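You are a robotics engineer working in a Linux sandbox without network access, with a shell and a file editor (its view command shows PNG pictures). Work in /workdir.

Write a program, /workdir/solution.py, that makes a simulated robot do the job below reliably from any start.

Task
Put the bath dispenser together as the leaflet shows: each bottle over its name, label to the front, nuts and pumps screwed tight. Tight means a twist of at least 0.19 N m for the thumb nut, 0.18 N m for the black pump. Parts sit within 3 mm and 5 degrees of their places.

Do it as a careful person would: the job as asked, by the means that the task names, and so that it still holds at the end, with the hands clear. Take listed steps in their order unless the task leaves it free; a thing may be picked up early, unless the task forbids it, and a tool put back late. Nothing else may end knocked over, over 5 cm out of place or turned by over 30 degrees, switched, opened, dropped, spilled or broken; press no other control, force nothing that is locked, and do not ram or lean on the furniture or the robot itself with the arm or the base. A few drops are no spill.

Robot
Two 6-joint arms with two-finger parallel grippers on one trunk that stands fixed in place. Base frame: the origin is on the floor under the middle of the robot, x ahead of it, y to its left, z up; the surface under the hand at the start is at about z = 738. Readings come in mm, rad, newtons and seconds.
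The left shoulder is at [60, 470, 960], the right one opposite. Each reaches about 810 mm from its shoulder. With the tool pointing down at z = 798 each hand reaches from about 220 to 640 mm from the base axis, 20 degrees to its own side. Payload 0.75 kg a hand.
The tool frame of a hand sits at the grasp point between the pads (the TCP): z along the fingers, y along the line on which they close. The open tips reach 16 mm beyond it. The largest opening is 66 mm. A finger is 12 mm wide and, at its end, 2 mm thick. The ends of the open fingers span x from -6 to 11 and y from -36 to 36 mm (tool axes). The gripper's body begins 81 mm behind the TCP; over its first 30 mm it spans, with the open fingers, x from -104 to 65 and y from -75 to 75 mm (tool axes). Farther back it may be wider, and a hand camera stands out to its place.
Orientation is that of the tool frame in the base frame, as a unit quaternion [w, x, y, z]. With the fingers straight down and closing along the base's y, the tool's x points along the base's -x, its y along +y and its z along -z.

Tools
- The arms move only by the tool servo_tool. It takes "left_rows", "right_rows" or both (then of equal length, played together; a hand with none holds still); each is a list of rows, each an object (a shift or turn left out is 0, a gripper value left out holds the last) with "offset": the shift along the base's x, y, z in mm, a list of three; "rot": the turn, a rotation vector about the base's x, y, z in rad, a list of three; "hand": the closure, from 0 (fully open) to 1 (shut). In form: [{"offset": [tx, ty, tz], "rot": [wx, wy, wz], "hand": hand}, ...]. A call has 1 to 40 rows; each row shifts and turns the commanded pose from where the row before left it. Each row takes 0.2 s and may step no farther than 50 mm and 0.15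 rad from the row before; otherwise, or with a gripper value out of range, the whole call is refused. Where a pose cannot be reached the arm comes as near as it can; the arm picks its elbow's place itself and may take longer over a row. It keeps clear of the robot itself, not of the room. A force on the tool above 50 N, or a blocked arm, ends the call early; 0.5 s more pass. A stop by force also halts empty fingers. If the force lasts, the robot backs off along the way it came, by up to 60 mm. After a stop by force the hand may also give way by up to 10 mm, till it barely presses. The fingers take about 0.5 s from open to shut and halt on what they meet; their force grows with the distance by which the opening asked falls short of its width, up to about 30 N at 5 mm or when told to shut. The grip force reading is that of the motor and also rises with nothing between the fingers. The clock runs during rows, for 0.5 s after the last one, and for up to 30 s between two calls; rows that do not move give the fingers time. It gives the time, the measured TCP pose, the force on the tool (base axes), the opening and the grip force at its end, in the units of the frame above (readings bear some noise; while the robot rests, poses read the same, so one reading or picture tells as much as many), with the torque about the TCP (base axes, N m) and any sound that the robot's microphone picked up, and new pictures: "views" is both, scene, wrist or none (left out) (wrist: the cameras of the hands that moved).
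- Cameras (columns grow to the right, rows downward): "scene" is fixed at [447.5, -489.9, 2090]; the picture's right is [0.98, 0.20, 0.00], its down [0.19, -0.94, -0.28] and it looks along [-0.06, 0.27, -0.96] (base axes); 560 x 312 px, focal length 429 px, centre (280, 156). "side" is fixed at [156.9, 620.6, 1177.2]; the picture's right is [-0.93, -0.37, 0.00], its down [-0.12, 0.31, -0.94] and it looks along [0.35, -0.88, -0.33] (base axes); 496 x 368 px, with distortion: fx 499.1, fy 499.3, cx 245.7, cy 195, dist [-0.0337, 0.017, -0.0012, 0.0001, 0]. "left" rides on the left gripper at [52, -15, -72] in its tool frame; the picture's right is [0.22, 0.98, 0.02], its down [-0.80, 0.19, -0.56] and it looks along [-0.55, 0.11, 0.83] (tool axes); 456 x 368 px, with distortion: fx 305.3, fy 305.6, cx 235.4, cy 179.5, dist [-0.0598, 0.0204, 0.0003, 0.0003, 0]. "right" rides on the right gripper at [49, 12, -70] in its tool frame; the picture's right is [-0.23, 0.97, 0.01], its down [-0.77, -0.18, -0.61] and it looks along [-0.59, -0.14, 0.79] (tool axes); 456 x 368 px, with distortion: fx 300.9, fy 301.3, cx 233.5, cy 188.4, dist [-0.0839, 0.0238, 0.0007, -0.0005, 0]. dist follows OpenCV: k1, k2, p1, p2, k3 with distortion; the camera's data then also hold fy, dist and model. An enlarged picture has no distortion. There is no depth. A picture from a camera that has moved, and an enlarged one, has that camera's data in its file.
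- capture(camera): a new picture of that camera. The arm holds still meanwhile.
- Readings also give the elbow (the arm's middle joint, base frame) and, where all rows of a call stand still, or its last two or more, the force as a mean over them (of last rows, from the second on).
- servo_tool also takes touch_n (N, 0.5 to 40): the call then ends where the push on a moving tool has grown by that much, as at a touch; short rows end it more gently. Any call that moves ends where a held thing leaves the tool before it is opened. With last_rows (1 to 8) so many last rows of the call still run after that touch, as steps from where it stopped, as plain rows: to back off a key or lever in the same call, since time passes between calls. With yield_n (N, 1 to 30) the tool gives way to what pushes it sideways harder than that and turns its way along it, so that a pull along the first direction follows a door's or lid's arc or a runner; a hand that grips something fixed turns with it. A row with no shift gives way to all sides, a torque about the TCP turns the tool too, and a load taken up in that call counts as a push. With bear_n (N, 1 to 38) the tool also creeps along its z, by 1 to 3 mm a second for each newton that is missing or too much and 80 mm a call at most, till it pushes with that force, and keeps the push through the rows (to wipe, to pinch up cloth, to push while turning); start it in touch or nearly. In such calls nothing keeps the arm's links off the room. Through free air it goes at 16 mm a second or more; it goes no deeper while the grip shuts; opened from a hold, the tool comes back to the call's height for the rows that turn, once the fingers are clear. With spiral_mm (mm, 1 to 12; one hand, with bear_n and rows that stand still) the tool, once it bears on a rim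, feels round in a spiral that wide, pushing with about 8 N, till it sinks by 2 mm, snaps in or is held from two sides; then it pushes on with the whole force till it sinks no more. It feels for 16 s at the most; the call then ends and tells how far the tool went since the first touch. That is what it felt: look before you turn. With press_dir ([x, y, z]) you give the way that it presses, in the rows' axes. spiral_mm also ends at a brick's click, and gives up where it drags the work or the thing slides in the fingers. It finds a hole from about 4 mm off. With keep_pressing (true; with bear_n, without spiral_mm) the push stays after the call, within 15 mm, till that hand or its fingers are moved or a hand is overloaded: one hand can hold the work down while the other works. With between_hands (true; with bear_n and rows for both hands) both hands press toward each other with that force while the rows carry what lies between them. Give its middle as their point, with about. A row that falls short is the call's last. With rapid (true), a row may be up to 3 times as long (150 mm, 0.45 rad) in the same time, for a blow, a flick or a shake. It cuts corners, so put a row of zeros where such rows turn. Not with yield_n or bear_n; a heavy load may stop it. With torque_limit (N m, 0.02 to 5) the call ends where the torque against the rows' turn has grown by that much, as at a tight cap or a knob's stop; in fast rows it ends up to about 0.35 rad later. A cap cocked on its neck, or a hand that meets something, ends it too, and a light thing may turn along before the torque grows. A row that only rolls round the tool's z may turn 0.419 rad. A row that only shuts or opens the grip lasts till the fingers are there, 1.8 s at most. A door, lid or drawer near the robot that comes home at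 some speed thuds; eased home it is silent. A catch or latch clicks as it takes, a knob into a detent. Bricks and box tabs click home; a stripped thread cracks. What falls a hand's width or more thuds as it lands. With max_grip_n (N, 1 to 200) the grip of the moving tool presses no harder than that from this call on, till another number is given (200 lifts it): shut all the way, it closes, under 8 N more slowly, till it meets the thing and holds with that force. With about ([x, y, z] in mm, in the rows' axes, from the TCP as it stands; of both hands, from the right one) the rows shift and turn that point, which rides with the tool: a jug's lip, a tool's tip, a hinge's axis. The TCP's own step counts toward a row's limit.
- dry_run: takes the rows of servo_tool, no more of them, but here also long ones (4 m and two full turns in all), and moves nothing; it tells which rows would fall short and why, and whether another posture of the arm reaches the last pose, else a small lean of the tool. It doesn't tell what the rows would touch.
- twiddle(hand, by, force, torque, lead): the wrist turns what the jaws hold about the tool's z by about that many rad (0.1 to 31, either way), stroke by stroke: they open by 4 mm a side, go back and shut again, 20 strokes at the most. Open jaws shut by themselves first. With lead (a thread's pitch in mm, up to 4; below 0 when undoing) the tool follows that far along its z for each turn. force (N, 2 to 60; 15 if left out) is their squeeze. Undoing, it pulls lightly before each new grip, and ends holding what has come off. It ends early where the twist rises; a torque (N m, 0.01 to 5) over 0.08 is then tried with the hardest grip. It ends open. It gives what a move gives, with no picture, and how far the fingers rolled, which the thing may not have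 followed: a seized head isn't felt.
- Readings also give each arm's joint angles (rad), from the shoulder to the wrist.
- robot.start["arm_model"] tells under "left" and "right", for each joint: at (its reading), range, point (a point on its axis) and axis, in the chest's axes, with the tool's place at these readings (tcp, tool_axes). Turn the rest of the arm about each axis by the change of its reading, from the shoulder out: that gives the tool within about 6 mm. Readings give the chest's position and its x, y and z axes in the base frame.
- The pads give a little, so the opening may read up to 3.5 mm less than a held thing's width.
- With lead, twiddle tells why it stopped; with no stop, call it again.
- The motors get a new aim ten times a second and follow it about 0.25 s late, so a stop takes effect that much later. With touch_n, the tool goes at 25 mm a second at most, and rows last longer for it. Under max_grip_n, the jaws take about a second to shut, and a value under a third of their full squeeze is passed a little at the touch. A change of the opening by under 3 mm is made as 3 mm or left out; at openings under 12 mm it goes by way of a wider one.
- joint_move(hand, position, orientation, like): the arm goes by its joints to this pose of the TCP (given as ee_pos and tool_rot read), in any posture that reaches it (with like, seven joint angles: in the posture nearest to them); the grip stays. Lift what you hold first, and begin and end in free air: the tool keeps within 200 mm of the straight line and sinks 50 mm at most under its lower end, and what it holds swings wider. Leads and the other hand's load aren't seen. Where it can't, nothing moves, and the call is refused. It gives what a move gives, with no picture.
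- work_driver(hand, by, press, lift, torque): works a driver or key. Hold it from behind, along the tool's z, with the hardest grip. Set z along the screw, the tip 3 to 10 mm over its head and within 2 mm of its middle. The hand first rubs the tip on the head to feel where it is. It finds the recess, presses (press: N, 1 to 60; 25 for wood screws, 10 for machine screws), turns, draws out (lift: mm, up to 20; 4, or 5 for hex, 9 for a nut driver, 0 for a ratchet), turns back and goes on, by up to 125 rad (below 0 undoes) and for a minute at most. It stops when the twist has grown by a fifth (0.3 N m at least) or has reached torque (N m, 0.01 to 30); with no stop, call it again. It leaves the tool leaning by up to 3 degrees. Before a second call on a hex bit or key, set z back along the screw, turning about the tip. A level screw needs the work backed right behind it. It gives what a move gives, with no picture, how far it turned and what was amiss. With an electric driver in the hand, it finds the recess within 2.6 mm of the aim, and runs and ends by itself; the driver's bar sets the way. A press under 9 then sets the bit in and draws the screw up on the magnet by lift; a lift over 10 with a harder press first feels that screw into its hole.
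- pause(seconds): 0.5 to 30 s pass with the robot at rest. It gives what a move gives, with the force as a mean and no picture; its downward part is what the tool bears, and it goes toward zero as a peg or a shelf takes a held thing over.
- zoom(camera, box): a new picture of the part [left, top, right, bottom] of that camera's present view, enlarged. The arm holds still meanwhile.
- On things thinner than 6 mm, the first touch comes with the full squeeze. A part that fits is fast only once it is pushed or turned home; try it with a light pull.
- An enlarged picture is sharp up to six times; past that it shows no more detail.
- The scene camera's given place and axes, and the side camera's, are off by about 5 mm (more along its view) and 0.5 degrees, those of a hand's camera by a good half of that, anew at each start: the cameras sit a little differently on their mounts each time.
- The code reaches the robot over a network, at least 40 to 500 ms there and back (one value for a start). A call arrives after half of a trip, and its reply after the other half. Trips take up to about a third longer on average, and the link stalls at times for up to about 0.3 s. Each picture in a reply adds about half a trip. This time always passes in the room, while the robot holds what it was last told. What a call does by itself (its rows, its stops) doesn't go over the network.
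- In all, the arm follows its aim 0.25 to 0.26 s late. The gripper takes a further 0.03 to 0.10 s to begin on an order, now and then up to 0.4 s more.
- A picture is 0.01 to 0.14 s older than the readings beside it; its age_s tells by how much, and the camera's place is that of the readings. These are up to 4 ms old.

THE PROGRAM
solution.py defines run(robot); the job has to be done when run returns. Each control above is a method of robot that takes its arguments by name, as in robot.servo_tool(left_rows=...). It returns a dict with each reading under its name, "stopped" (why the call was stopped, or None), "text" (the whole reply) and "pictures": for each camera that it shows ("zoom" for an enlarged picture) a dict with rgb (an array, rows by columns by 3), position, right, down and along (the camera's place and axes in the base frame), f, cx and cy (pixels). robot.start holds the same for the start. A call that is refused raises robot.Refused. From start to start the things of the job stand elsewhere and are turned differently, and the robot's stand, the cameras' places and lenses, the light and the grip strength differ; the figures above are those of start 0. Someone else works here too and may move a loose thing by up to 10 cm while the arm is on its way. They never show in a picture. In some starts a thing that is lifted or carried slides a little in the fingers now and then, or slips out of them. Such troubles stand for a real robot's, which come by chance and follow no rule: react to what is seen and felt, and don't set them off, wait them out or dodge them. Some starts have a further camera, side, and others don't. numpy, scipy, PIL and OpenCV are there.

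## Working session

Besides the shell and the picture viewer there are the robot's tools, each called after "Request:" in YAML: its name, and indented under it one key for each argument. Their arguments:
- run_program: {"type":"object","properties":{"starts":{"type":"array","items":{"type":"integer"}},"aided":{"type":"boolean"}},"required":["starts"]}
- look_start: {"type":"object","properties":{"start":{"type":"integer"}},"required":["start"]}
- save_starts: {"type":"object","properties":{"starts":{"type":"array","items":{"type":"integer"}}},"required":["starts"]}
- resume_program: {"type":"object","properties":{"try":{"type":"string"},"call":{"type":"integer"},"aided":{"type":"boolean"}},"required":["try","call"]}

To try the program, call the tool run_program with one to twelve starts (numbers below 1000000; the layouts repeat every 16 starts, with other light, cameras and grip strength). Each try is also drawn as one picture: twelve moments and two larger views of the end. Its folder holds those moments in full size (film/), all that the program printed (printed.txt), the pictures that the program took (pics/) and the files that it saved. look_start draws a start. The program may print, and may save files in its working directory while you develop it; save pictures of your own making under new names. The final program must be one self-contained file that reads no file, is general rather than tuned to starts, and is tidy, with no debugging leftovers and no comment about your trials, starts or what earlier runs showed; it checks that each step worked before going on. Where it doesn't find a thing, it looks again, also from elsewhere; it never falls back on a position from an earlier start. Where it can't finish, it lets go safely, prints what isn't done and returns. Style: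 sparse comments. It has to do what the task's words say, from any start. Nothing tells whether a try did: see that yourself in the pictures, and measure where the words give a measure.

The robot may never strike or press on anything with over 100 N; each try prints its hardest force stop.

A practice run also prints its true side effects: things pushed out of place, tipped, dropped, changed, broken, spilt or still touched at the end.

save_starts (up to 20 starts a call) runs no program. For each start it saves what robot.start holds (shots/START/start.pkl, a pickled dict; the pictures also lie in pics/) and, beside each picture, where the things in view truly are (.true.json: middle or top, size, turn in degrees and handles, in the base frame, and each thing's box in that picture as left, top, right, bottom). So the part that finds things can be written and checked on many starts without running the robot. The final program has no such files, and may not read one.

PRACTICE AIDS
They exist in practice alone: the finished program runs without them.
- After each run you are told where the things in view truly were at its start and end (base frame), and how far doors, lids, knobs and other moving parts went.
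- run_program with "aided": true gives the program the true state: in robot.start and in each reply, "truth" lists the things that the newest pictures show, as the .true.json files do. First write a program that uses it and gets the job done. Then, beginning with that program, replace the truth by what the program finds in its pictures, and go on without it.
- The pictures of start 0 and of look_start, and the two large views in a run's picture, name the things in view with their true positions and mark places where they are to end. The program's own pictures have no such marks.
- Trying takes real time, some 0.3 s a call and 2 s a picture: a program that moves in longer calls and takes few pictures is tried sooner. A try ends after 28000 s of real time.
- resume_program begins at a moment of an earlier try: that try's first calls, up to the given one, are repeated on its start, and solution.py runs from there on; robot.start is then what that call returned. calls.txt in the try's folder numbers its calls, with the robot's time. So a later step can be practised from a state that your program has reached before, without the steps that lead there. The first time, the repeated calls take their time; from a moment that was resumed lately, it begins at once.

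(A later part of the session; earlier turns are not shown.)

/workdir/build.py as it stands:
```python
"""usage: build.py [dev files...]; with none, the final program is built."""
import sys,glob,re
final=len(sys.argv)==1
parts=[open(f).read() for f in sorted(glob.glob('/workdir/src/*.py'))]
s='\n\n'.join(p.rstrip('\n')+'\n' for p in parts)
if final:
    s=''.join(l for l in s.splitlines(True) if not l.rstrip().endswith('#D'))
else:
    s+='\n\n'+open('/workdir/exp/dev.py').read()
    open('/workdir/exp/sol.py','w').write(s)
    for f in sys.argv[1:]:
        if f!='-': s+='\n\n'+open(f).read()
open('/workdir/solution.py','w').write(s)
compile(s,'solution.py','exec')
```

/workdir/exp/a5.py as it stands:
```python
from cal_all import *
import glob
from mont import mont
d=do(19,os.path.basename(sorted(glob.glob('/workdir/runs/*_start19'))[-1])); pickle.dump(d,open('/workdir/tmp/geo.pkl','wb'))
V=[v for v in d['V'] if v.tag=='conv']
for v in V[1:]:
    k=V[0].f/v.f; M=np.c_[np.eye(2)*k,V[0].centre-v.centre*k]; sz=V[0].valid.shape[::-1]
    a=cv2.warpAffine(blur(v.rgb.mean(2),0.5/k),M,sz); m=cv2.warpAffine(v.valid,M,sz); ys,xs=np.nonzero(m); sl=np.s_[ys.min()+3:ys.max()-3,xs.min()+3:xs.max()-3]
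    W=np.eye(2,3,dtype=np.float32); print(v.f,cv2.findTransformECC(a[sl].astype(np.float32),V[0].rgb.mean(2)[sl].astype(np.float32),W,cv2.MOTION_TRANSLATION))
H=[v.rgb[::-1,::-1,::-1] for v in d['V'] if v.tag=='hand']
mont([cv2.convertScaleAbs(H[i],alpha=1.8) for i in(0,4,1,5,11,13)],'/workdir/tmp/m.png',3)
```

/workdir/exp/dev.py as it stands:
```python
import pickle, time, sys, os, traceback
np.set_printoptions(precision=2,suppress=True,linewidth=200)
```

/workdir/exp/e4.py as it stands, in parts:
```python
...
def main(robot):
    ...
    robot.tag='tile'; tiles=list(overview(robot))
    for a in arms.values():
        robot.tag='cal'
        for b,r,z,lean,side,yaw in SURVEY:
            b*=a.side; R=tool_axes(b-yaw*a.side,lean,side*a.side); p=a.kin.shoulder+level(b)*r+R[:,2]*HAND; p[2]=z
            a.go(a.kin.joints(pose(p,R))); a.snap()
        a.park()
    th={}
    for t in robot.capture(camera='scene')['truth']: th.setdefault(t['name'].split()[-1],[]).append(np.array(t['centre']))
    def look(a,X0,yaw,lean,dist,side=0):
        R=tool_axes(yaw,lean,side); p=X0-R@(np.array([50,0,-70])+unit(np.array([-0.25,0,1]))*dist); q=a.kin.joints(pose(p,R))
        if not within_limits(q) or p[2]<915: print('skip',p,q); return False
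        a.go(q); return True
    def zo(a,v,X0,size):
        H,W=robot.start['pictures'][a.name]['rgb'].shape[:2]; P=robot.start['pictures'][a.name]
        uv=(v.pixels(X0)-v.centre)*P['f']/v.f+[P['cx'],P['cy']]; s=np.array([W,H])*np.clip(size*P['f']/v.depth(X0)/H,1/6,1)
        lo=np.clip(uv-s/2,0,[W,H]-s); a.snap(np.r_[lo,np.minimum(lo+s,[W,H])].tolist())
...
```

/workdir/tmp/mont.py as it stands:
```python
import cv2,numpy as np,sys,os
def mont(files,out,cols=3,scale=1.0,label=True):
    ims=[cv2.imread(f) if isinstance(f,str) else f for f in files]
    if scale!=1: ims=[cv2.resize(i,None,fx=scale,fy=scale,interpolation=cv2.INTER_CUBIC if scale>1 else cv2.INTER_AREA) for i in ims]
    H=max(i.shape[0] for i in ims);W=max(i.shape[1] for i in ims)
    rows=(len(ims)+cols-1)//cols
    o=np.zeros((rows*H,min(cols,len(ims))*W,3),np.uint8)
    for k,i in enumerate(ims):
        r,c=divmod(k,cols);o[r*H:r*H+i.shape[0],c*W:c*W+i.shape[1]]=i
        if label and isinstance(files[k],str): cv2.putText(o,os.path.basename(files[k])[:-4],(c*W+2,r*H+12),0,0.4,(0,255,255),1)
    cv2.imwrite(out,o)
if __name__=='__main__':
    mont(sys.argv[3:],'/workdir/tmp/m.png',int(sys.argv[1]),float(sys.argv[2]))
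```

View /workdir/tmp/m.png

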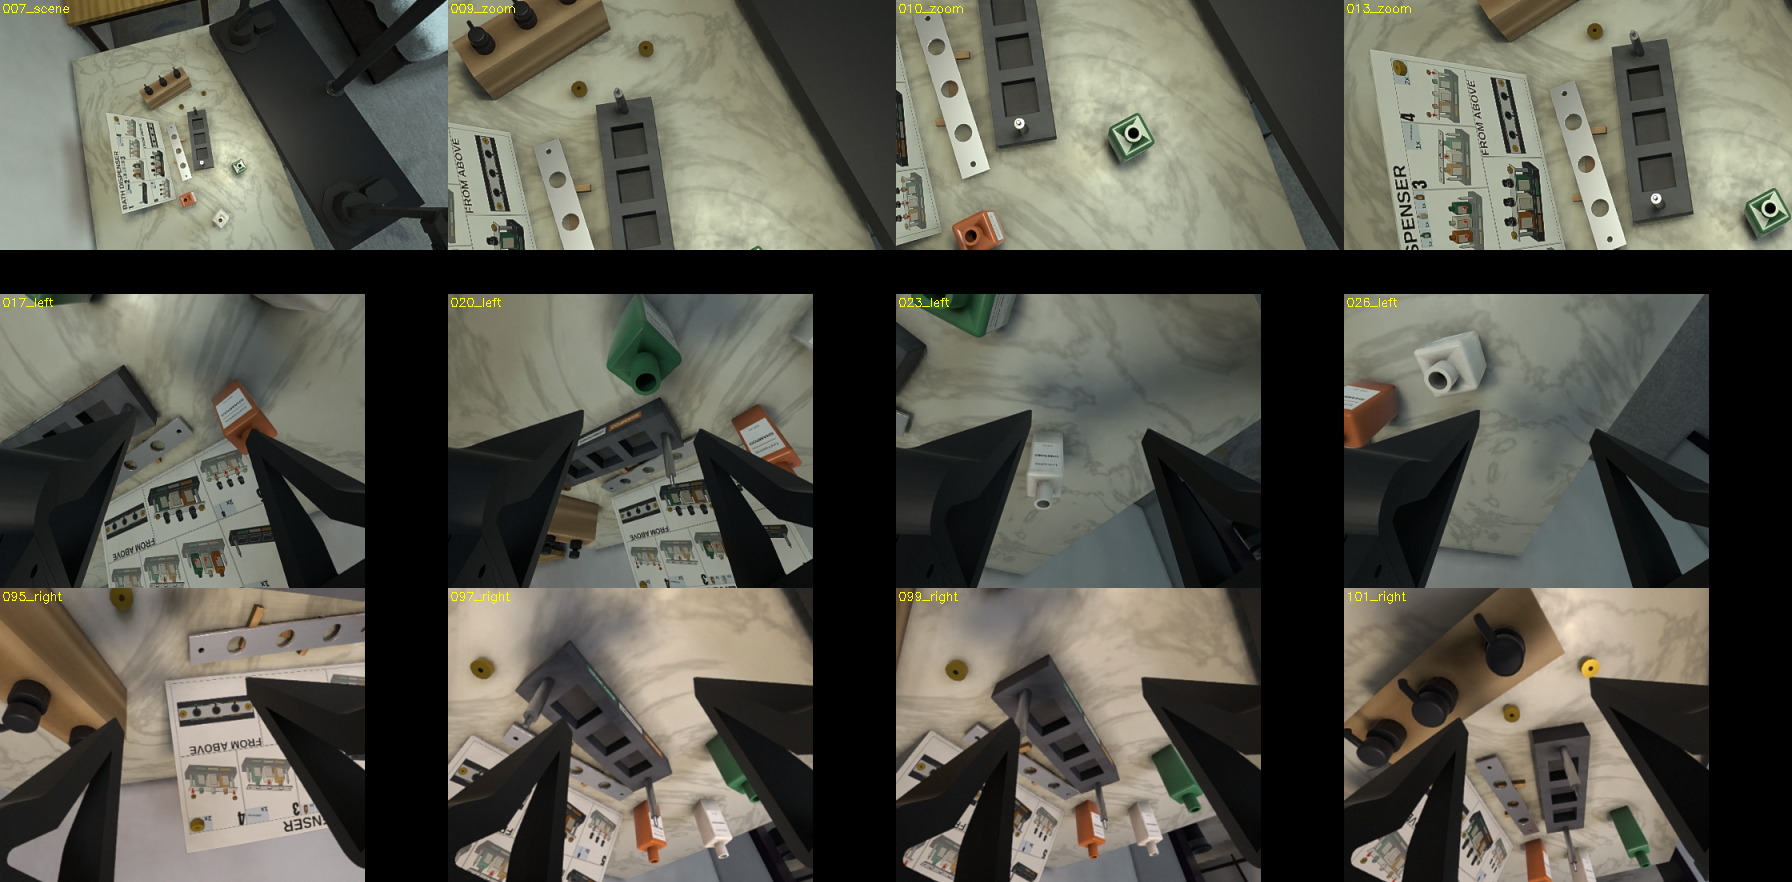

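```bash
cd /workdir; rm -f tmp/m.png; sed -i "s/robot.capture(camera='scene')\['truth'\]/robot.start['truth']/" exp/e4.py; python3 build.py exp/e3.py exp/e4.py
```

```text
(no output)
```

Request:
run_program:
  starts: [19]
  aided: true

```text
start 19: the program ran to its end; ended at 188 s after 183 calls; force stops 0; side effects: none; picture: runs/011_start19/film.png
truly, at the start (base frame, mm): shampoo bottle middle [352.0, 33.0, 814.0], turned -113.0 degrees; conditioner bottle middle [530.0, 339.0, 814.0], turned -124.0 degrees; body wash bottle middle [542.0, 212.0, 814.0], turned 120.0 degrees; locking plate middle [602.0, -56.0, 764.0], turned -107.0 degrees; thumb nut middle [340.0, -161.0, 757.0], turned -79.0 degrees; thumb nut middle [369.0, -211.0, 757.0], turned -56.0 degrees; black pump middle [394.0, -385.0, 829.0], turned 4.0 degrees; black pump middle [467.0, -380.0, 829.0], turned 4.0 degrees; black pump middle [540.0, -375.0, 829.0], turned 4.0 degrees; pump block middle [467.0, -373.0, 801.0], turned -86.0 degrees; slate dispenser stand middle [481.0, -64.0, 816.0], turned -106.0 degrees
truly, at the end (base frame, mm): shampoo bottle middle [352.0, 33.0, 814.0], turned -113.0 degrees; conditioner bottle middle [530.0, 339.0, 814.0], turned -124.0 degrees; body wash bottle middle [542.0, 212.0, 814.0], turned 120.0 degrees; locking plate middle [602.0, -56.0, 764.0], turned -107.0 degrees; thumb nut middle [340.0, -161.0, 757.0], turned -79.0 degrees; thumb nut middle [369.0, -211.0, 757.0], turned -56.0 degrees; black pump middle [394.0, -385.0, 829.0], turned 4.0 degrees; black pump middle [467.0, -380.0, 829.0], turned 4.0 degrees; black pump middle [540.0, -375.0, 829.0], turned 4.0 degrees; slate dispenser stand middle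 [481.0, -64.0, 816.0], turned -106.0 degrees; plate rest middle [597.0, -60.0, 756.0], turned -116.0 degrees; pump block middle [467.0, -373.0, 801.0], turned -86.0 degrees; leaflet middle [842.0, -15.0, 880.0], turned -87.0 degrees
skip [ 479.45  -65.3  1048.11] [0.77 0.93 0.2  0.01 2.11 0.07]
skip [ 353.44   31.19 1016.42] [-0.98  0.87  0.34 -0.01  2.03 -0.08]
skip [ 321.6    63.34 1088.1 ] [-0.93 -0.14  2.1  -1.96  0.17  2.02]
real 124
```

```bash
cd /workdir/exp; python3 a5.py
```

```text
19 ........................ table err 1.1 slack [0.49 0.53 0.58 0.46 0.64 0.75] max 2.6 |x| 2.5 3.4 3.2 t 11 0
483.1 (0.9973021431483168, array([[ 1.  ,  0.  ,  0.04],
       [ 0.  ,  1.  , -0.03]], dtype=float32))
975.7 (0.9923835471157565, array([[1.  , 0.  , 0.04],
       [0.  , 1.  , 0.08]], dtype=float32))
```

View /workdir/tmp/m.png

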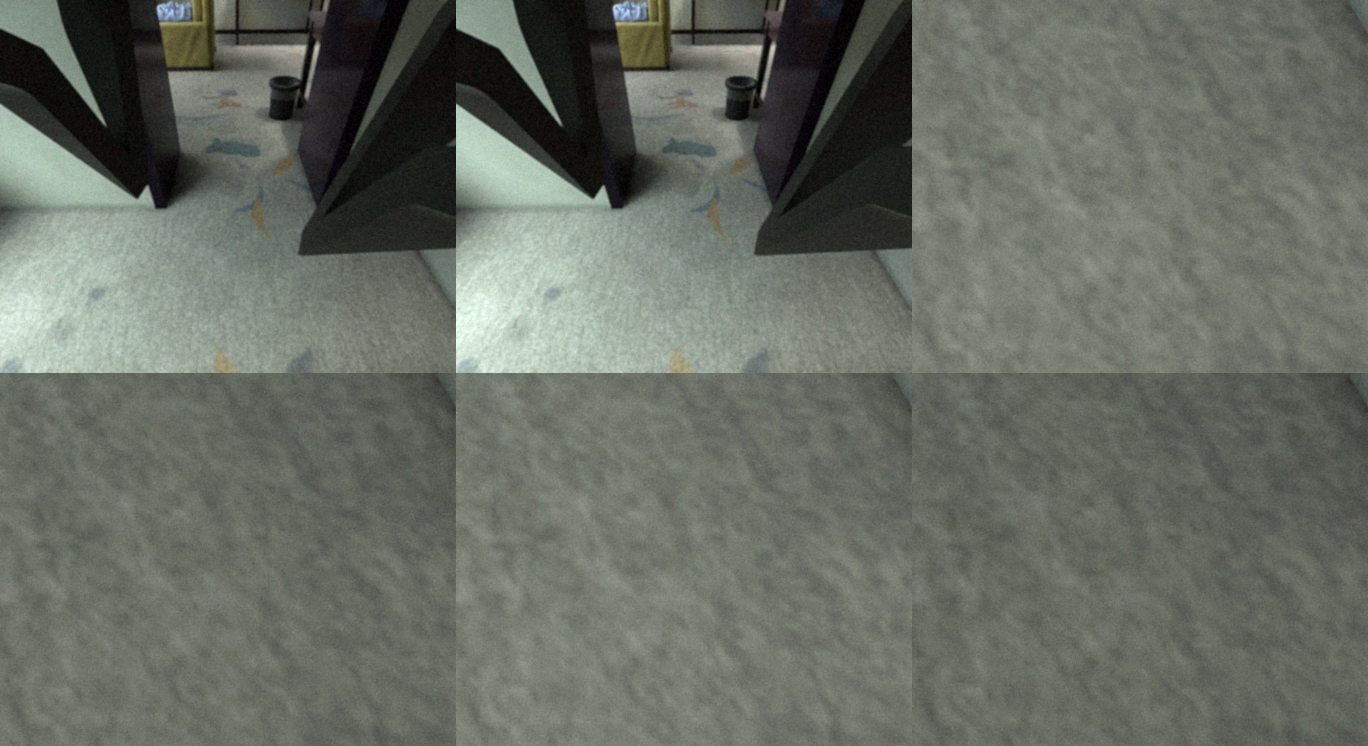

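```bash
cd /workdir && ls -la . src exp tmp | head -150 && cat build.py
```

```text
.:
total 68
drwxr-xr-x  9 agent agent  4096 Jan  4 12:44 .
drwxr-xr-x 22 root  root   4096 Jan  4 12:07 ..
-rw-r--r--  1 agent agent   573 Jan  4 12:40 build.py
drwxr-xr-x  2 agent agent  4096 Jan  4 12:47 exp
drwxr-xr-x  2 agent agent  4096 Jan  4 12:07 pics
drwxr-xr-x 28 agent agent  4096 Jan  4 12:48 runs
drwxr-xr-x 34 agent agent  4096 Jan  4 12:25 shots
-rw-r--r--  1 agent agent 20506 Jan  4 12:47 solution.py
drwxr-xr-x  2 agent agent  4096 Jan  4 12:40 src
drwxr-xr-x  3 agent agent  4096 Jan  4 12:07 start0
drwxr-xr-x  2 agent agent  4096 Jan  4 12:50 tmp

exp:
total 84
drwxr-xr-x 2 agent agent  4096 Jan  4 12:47 .
drwxr-xr-x 9 agent agent  4096 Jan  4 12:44 ..
-rw-r--r-- 1 agent agent   674 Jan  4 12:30 a1.py
-rw-r--r-- 1 agent agent   326 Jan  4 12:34 a2.py
-rw-r--r-- 1 agent agent  1686 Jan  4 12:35 a3.py
-rw-r--r-- 1 agent agent   601 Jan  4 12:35 a4.py
-rw-r--r-- 1 agent agent   796 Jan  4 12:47 a5.py
-rw-r--r-- 1 agent agent  3534 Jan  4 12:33 ba.py
-rw-r--r-- 1 agent agent  2203 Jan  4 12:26 base.py
-rw-r--r-- 1 agent agent  1724 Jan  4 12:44 cal_all.py
-rw-r--r-- 1 agent agent   101 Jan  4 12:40 dev.py
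-rw-r--r-- 1 agent agent  3110 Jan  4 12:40 e3.py
-rw-r--r-- 1 agent agent  2665 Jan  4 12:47 e4.py
-rw-r--r-- 1 agent agent  4565 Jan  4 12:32 gps.py
-rw-r--r-- 1 agent agent  1077 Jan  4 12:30 kin.py
-rw-r--r-- 1 agent agent   457 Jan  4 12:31 load.py
-rw-r--r-- 1 agent agent 14727 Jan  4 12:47 sol.py

src:
total 28
drwxr-xr-x 2 agent agent  4096 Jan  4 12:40 .
drwxr-xr-x 9 agent agent  4096 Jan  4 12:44 ..
-rw-r--r-- 1 agent agent  4550 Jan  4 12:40 a_geom.py
-rw-r--r-- 1 agent agent 10072 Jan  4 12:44 b_camera.py

tmp:
total 590448
drwxr-xr-x 2 agent agent     4096 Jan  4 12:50 .
drwxr-xr-x 9 agent agent     4096 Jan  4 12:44 ..
-rw-r--r-- 1 agent agent 29015772 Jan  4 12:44 cal0.pkl
-rw-r--r-- 1 agent agent 32048683 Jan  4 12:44 cal1.pkl
-rw-r--r-- 1 agent agent 32152175 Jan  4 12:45 cal10.pkl
-rw-r--r-- 1 agent agent 31885150 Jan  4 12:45 cal11.pkl
-rw-r--r-- 1 agent agent 32053427 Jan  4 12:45 cal12.pkl
-rw-r--r-- 1 agent agent 29306185 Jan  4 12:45 cal13.pkl
-rw-r--r-- 1 agent agent 32708305 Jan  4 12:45 cal14.pkl
-rw-r--r-- 1 agent agent 31986382 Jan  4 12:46 cal15.pkl
-rw-r--r-- 1 agent agent 29820567 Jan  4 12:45 cal2.pkl
-rw-r--r-- 1 agent agent 29768445 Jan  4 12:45 cal3.pkl
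-rw-r--r-- 1 agent agent 30660163 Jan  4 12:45 cal4.pkl
-rw-r--r-- 1 agent agent 30859658 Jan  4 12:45 cal5.pkl
-rw-r--r-- 1 agent agent 31043896 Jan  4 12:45 cal6.pkl
-rw-r--r-- 1 agent agent 30177463 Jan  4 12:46 cal7.pkl
-rw-r--r-- 1 agent agent 30006442 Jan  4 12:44 cal8.pkl
-rw-r--r-- 1 agent agent 31333606 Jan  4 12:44 cal9.pkl
-rw-r--r-- 1 agent agent    10161 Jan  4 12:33 g0.txt
-rw-r--r-- 1 agent agent     9928 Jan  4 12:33 g1.txt
-rw-r--r-- 1 agent agent    10257 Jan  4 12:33 g2.txt
-rw-r--r-- 1 agent agent    10107 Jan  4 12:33 g3.txt
-rw-r--r-- 1 agent agent 92867546 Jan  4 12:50 geo.pkl
-rw-r--r-- 1 agent agent  1467746 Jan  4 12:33 gps0.pkl
-rw-r--r-- 1 agent agent  1466189 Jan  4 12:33 gps1.pkl
-rw-r--r-- 1 agent agent  1419397 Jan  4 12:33 gps2.pkl
-rw-r--r-- 1 agent agent  1580513 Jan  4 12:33 gps3.pkl
-rw-r--r-- 1 agent agent      737 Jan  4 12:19 lay.py
-rw-r--r-- 1 agent agent  1527518 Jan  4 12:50 m.png
-rw-r--r-- 1 agent agent  2289916 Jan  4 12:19 m0.png
-rw-r--r-- 1 agent agent  2264400 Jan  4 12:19 m1.png
-rw-r--r-- 1 agent agent  2190729 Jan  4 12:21 m2.png
-rw-r--r-- 1 agent agent   635328 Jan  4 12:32 map0.png
-rw-r--r-- 1 agent agent   665264 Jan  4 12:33 map1.png
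-rw-r--r-- 1 agent agent   594161 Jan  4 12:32 map2.png
-rw-r--r-- 1 agent agent   695223 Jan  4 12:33 map3.png
-rw-r--r-- 1 agent agent      794 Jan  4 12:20 mont.py
-rw-r--r-- 1 agent agent     1006 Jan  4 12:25 tr.py
"""usage: build.py [dev files...]; with none, the final program is built."""
import sys,glob,re
final=len(sys.argv)==1
parts=[open(f).read() for f in sorted(glob.glob('/workdir/src/*.py'))]
s='\n\n'.join(p.rstrip('\n')+'\n' for p in parts)
if final:
    s=''.join(l for l in s.splitlines(True) if not l.rstrip().endswith('#D'))
else:
    s+='\n\n'+open('/workdir/exp/dev.py').read()
    open('/workdir/exp/sol.py','w').write(s)
    for f in sys.argv[1:]:
        if f!='-': s+='\n\n'+open(f).read()
open('/workdir/solution.py','w').write(s)
compile(s,'solution.py','exec')
```

```bash
cd /workdir && cat src/a_geom.py src/b_camera.py
```

```text
"""Assembles the bath dispenser: bottles, locking plate, thumb nuts, pumps.

Lengths are in mm and angles in rad; poses are 4x4 matrices in the base frame.
"""
import itertools

import cv2
import numpy as np
from scipy.spatial.transform import Rotation

X, Y, Z = np.eye(3)
PI = np.pi


class Failed(Exception):
    """A step did not work."""


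# ---------------------------------------------------------------- geometry

def norm(v):
    return np.linalg.norm(v, axis=-1)


def unit(v):
    return v / np.maximum(norm(v), 1e-9)[..., None]


def wrap(angle, period=2 * PI):
    return (angle + period / 2) % period - period / 2


def heading(v):
    return np.arctan2(v[1], v[0])


def level(angle):
    return np.stack([np.cos(angle), np.sin(angle), np.zeros_like(angle)], -1)


def rot(vector):
    return cv2.Rodrigues(np.asarray(vector, float))[0]


def rotvec(R):
    return Rotation.from_matrix(R[:3, :3]).as_rotvec()


def pose(p=(0, 0, 0), R=np.eye(3)):
    T = np.eye(4)
    T[:3, :3], T[:3, 3] = R, p
    return T


def inv(T):
    return pose(-T[:3, :3].T @ T[:3, 3], T[:3, :3].T)


def apply(T, points):
    return np.asarray(points, float) @ T[:3, :3].T + T[:3, 3]


def shifted(T, by):
    return pose(T[:3, 3] + by, T[:3, :3])


def turned(T, vector, about):
    R = rot(vector)
    return pose(about - R @ about, R) @ T


def aligning(a, b):
    """Rotation vector that takes direction a to direction b."""
    axis = np.cross(a, b)
    return unit(axis) * np.arctan2(norm(axis), a @ b)


def yaw_of(T):
    return heading(T[:3, 0])


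def tilt_of(T):
    return np.arccos(np.clip(T[2, 2], -1, 1))


def tool_axes(yaw, lean=0.0, side=0.0):
    """Fingers down, then leaned so that they point along yaw; side leans them across it."""
    return rot(Z * yaw) @ rot(-Y * lean) @ rot(X * side) @ np.diag([-1.0, 1, -1])


# ---------------------------------------------------------------- kinematics

UPPER_ARM = np.array([59.55, 0, 300])
FOREARM, HAND = 300.0, 199.8
BEND = np.arctan2(UPPER_ARM[0], UPPER_ARM[2])
FLANGE = np.array([[0, 0, 1], [0, 1, 0], [-1, 0, 0.0]])
Q_MIN = np.array([-2.0, -1.2, 0.42, -2.0, 0.2, -2.98])
Q_MAX = np.array([2.0, 1.17, 2.75, 2.0, 2.12, 2.98])


def chain(q):
    """Tool pose, elbow and wrist relative to the shoulder."""
    waist = rot(Z * q[0])
    elbow = waist @ rot(Y * q[1]) @ UPPER_ARM
    R = waist @ rot(Y * (q[1] + q[2] - PI / 2))
    wrist = elbow + R[:, 0] * FOREARM
    R = R @ rot(X * q[3]) @ rot(Y * q[4]) @ rot(X * q[5])
    return pose(wrist + R[:, 0] * HAND, R @ FLANGE), elbow, wrist


def unchain(T):
    """Joint angles for a tool pose relative to the shoulder; too far gives a straight arm."""
    wrist = T[:3, 3] - T[:3, 2] * HAND
    upper = norm(UPPER_ARM)
    fold = np.arccos(np.clip((wrist @ wrist - upper ** 2 - FOREARM ** 2) / (2 * upper * FOREARM), -1, 1))
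    lift = (np.arctan2(norm(wrist[:2]), wrist[2]) - BEND
            - np.arctan2(FOREARM * np.sin(fold), upper + FOREARM * np.cos(fold)))
    M = (rot(Z * heading(wrist)) @ rot(Y * (lift + fold + BEND - PI / 2))).T @ T[:3, :3] @ FLANGE.T
    return np.array([heading(wrist), lift, fold + BEND, np.arctan2(M[1, 0], -M[2, 0]),
                     np.arccos(np.clip(M[0, 0], -1, 1)), np.arctan2(M[0, 1], M[0, 2])])


def within_limits(q, margin=0.0):
    return bool(np.all(q > Q_MIN + margin) and np.all(q < Q_MAX - margin))


class Kinematics:
    """Maps motor readings to true poses. The errors: joint zeros, base tilt and shift, sag, camera mount."""
    SPREAD = np.r_[0.03, 0.01, 0.015, 0.05, 0.03, 0.03, 0.008, 0.008, 1.5, 1.5, 1.5, 0.003, 0.003,
                   3, 3, 3, 0.005, 0.005, 0.005]
    LENS = np.array([50.0, 0, -70])

    def __init__(self, shoulder, errors=np.zeros(19)):
        e = errors * self.SPREAD
        self.shoulder, self.errors, self.zeros, self.sag = shoulder, errors, e[:6], e[11:13]
        self.base = turned(pose(shoulder + e[8:11]), np.r_[e[6:8], 0], shoulder - 127 * Z)
        self.mount = turned(pose(e[13:16]), e[16:19], self.LENS)

    def bent(self, q):
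        pitch = q[1] + q[2] + q[4] * np.cos(q[3])
        return self.zeros + [0, self.sag[0] * np.sin(q[1] + BEND), 0, 0, self.sag[1] * np.sin(pitch), 0]

    def tool(self, q):
        return self.base @ chain(q + self.bent(q))[0]

    def joints(self, T):
        q = unchain(inv(self.base) @ T)
        return q - self.bent(q)

    def as_read(self, q):
        return shifted(chain(q)[0], self.shoulder)

    def camera(self, q, given):
        return self.tool(q) @ self.mount @ inv(self.as_read(q)) @ given
# ---------------------------------------------------------------- pictures

def blur(image, sigma):
    return cv2.GaussianBlur(image, (0, 0), sigma)


def sample(image, uv):
    uv = uv.astype(np.float32)
    return cv2.remap(image, uv[..., 0], uv[..., 1], cv2.INTER_LINEAR)


class View:
    """An undistorted picture; T is the best known pose of its camera."""

    def __init__(self, data, arm=None):
        u, _, vt = np.linalg.svd(np.array([data['right'], data['down'], data['along']]).T)
        self.given = self.T = pose(data['position'], u @ vt)
        self.rgb, self.f = np.asarray(data['rgb']), data['f']
        self.centre = np.array([data['cx'], data['cy']]) - 0.5
        self.valid = np.ones(self.rgb.shape[:2], np.uint8)
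        self.name, self.q = (arm.name, arm.q) if arm else ('scene', None)

    @property
    def eye(self):
        return self.T[:3, 3]

    def depth(self, points):
        return (points - self.eye) @ self.T[:3, 2]

    def pixels(self, points):
        c = (points - self.eye) @ self.T[:3, :3]
        return self.centre + self.f * c[..., :2] / np.maximum(c[..., 2:], 1.0)

    def shows(self, points):
        uv = self.pixels(np.asarray(points, float)).reshape(1, -1, 2)
        return sample(self.valid, uv)[0] > 0

    def colours(self, points):
        return sample(self.rgb, self.pixels(points)[None])[0].astype(float)

    def flattened(self, image, corner, shape, z, step=1.0):
        """The image as seen on the level plane z (rows along y), and where it is valid."""
        K = np.array([[self.f, 0, self.centre[0]], [0, self.f, self.centre[1]], [0, 0, 1]])
        H = K @ self.T[:3, :3].T @ np.c_[X * step, Y * step, np.r_[corner, z] - self.eye]
        flat, valid = [cv2.warpPerspective(a, H, tuple(shape), flags=cv2.INTER_LINEAR | cv2.WARP_INVERSE_MAP)
                       for a in (image, self.valid.astype(np.float32))]
        ahead = H[2, 0] * np.arange(shape[0]) + H[2, 1] * np.arange(shape[1])[:, None] + H[2, 2] > 0
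        return flat, (valid > 0.99) & ahead


def stitched(tiles):
    """One large view from enlarged pictures of the same camera."""
    f = tiles[0].f
    spans = np.array([(c - t.centre) * f / t.f for t in tiles for c in (0, np.array(t.valid.shape[::-1]))])
    centre, size = -spans.min(0), tuple(np.ptp(spans, axis=0).astype(int))
    total, count = np.zeros(size[::-1] + (3,), np.float32), np.zeros(size[::-1], np.float32)
    for t in tiles:
        M = np.c_[np.eye(2) * f / t.f, centre - t.centre * f / t.f]
        inside = cv2.warpAffine(np.pad(t.valid[2:-2, 2:-2], 2).astype(np.float32), M, size) > 0.99
        total += cv2.warpAffine(t.rgb, M, size, flags=cv2.INTER_CUBIC) * inside[..., None]
        count += inside
    whole = tiles[0]
    whole.rgb = (total / np.maximum(count, 1)[..., None]).round().astype(np.uint8)
    whole.centre, whole.valid = centre, (count > 0).astype(np.uint8)
    return whole


# ---------------------------------------------------------------- calibration on the veins of the table top

AREA_CORNER, AREA_SIZE = np.array([170, -680]), np.array([740, 1300])


def veins(view, corner, shape, z):
    grey = view.rgb.astype(np.float32).mean(2)
    flat, valid = view.flattened(grey, corner, shape, z)
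    if valid.any():
        valid &= blur(flat, 1) > 0.45 * np.percentile(flat[valid], 70)
    valid = cv2.erode(valid.astype(np.uint8), np.ones((5, 5))).astype(np.float32)
    flat = np.log(flat + 8) * valid
    fine, coarse = [blur(flat, s) / (blur(valid, s) + 1e-6) for s in (1, 4)]
    band = (fine - coarse) * valid
    return band / np.sqrt(blur(band * band, 4) + 1e-4), valid


def match_patches(image, chart, usable, half, reach, step):
    """Rows of (place in the image, place in the chart)."""
    cover = cv2.boxFilter(usable, -1, (2 * half + 1,) * 2)
    rim, pairs = half + reach, []
    for y in range(rim, image.shape[0] - rim - 1, step):
        for x in range(rim, image.shape[1] - rim - 1, step):
            if cover[y, x] < 0.8:
                continue
            score = cv2.matchTemplate(chart[y - rim:y + rim + 1, x - rim:x + rim + 1],
                                      image[y - half:y + half + 1, x - half:x + half + 1], cv2.TM_CCORR_NORMED)
            _, best, _, (i, j) = cv2.minMaxLoc(score)
            if best < 0.4 or not (0 < i < 2 * reach and 0 < j < 2 * reach):
                continue
            s = score[j - 1:j + 2, i - 1:i + 2]
            mixed = (s[0, 2] + s[2, 0] - s[0, 0] - s[2, 2]) / 4
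            curve = np.array([[2 * best - s[1, 0] - s[1, 2], mixed], [mixed, 2 * best - s[0, 1] - s[2, 1]]])
            if np.linalg.det(curve) > 1e-6:
                d = np.linalg.solve(curve, [(s[1, 2] - s[1, 0]) / 2, (s[2, 1] - s[0, 1]) / 2])
                if np.abs(d).max() < 1.2:
                    pairs.append([x, y, x + i - reach + d[0], y + j - reach + d[1]])
    return np.array(pairs).reshape(-1, 4)


class Calibration:
    """Fits the arms' errors, the scene camera's pose and the table's height to matched veins."""
    SCENE_SPREAD = np.r_[5, 5, 7, 0.008, 0.008, 0.008, 10]
    SLACK = np.r_[0.3, 0.3, 0.3, 0.001, 0.001, 0.001]
    ROUGH_TABLE = 740.0

    def __init__(self, overview, arms):
        self.arms, self.given, self.x, self.sights = arms, overview.given, np.zeros(7), []
        self.chart, self.charted = veins(overview, AREA_CORNER, AREA_SIZE, self.ROUGH_TABLE)
        self.scene, self.table = self.unpack(self.x)

    def unpack(self, x):
        e = x * self.SCENE_SPREAD
        return pose(self.given[:3, 3] + e[:3], rot(e[3:6]) @ self.given[:3, :3]), self.ROUGH_TABLE + e[6]

    def on_table(self, spots, x):
        scene, table = self.unpack(x)
        rays = apply(inv(self.given), spots) @ scene[:3, :3].T
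        return scene[:3, 3] + rays * (table - scene[2, 3]) / rays[:, 2:]

    def add(self, view):
        """Matches a hand picture to the chart; tells whether that worked."""
        believed = view.T
        low = np.clip(view.eye[:2] - 420 - AREA_CORNER, 0, AREA_SIZE - 200).astype(int)
        high = np.minimum(low + 840, AREA_SIZE)
        window = np.s_[low[1]:high[1], low[0]:high[0]]
        sight = None
        for half, reach, step, tolerance in (20, 55, 18, 2.5), (14, 6, 14, 1.0), (12, 3, 10, 0.7):
            image, valid = veins(view, AREA_CORNER + low, high - low, self.ROUGH_TABLE)
            pairs = match_patches(image, self.chart[window], valid * self.charted[window], half, reach, step)
            sight = None
            if len(pairs) < 12:
                break
            good = cv2.findHomography(pairs[:, :2], pairs[:, 2:], cv2.RANSAC, tolerance, maxIters=20000)[1]
            pairs = pairs[good[:, 0] > 0]
            if len(pairs) < 12:
                break
            seen, spots = [np.c_[p + AREA_CORNER + low, np.full(len(p), self.ROUGH_TABLE)]
                           for p in (pairs[:, :2], pairs[:, 2:])]
            back = inv(view.T)
            seen = apply(back, seen)
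            r, t = cv2.solvePnPRefineLM(spots, seen[:, :2] / seen[:, 2:], np.eye(3), None,
                                        rotvec(back).reshape(3, 1), back[:3, 3:].copy())
            view.T = inv(pose(t[:, 0], rot(r[:, 0])))
            sight = dict(name=view.name, q=view.q, given=view.given, seen=seen, spots=spots, slack=np.zeros(6))
        near = norm(view.eye - believed[:3, 3]) < 70 and norm(rotvec(inv(view.T) @ believed)) < 0.25
        view.T = believed
        if sight is None or len(sight['spots']) < 60 or not near:
            return False
        self.sights.append(sight)
        return True

    def linearise(self, sight, variants, robust):
        """Weighted misfit of one picture and its slopes by the shared and by its own unknowns."""
        cameras = [k.camera(sight['q'], sight['given']) for k in variants]
        moves = np.array([inv(cameras[0]) @ c for c in cameras[1:]])
        by_arm = np.c_[moves[:, :3, 3], Rotation.from_matrix(moves[:, :3, :3]).as_rotvec()].T / 1e-3
        seen = sight['seen']

        def misfit(x, move):
            c = apply(inv(cameras[0] @ pose(move[:3], rot(move[3:]))), self.on_table(sight['spots'], x))
            return (c[:, :2] / c[:, 2:] * seen[:, 2:] - seen[:, :2]).ravel()

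        slack = sight['slack'] * self.SLACK
        r = misfit(self.x, slack)
        by_scene = np.array([misfit(self.x + e, slack) - r for e in np.eye(7) * 1e-3]).T / 1e-3
        by_move = np.array([misfit(self.x, slack + e) - r for e in np.eye(6) * 1e-5]).T / 1e-5
        w = (1 / np.sqrt(0.36 + 2.25 * robust * r * r))[:, None]
        return r * w[:, 0], np.c_[by_scene, by_move @ by_arm] * w, by_move * self.SLACK * w

    def solve(self, rounds=6):
        n = len(Kinematics.SPREAD)
        index = {name: np.r_[:7, 7 + i * n:7 + (i + 1) * n] for i, name in enumerate(self.arms)}
        x = np.concatenate([self.x] + [arm.kin.errors for arm in self.arms.values()])
        for left in range(rounds, 0, -1):
            variants = {name: [Kinematics(arm.kin.shoulder, arm.kin.errors + e) for e in np.eye(n + 1, n, -1) * 1e-3]
                        for name, arm in self.arms.items()}
            H, b, own = np.eye(len(x)), -x, []
            for sight in self.sights:
                i = index[sight['name']]
                r, shared, mine = self.linearise(sight, variants[sight['name']], left < 4)
                C = np.linalg.inv(mine.T @ mine + np.eye(6) / max(1, sight['slack'] @ sight['slack'] / 9))
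                B, g = shared.T @ mine, -mine.T @ r - sight['slack'] / max(1, sight['slack'] @ sight['slack'] / 9)
                H[np.ix_(i, i)] += shared.T @ shared - B @ C @ B.T
                b[i] -= shared.T @ r + B @ C @ g
                own.append((sight, i, C, B, g))
            step = np.linalg.solve(H, b)
            x = x + step
            for sight, i, C, B, g in own:
                sight['slack'] += C @ (g - B.T @ step[i])
            self.x = x[:7]
            for name, arm in self.arms.items():
                arm.kin = Kinematics(arm.kin.shoulder, x[index[name][7:]])
        self.scene, self.table = self.unpack(self.x)
```

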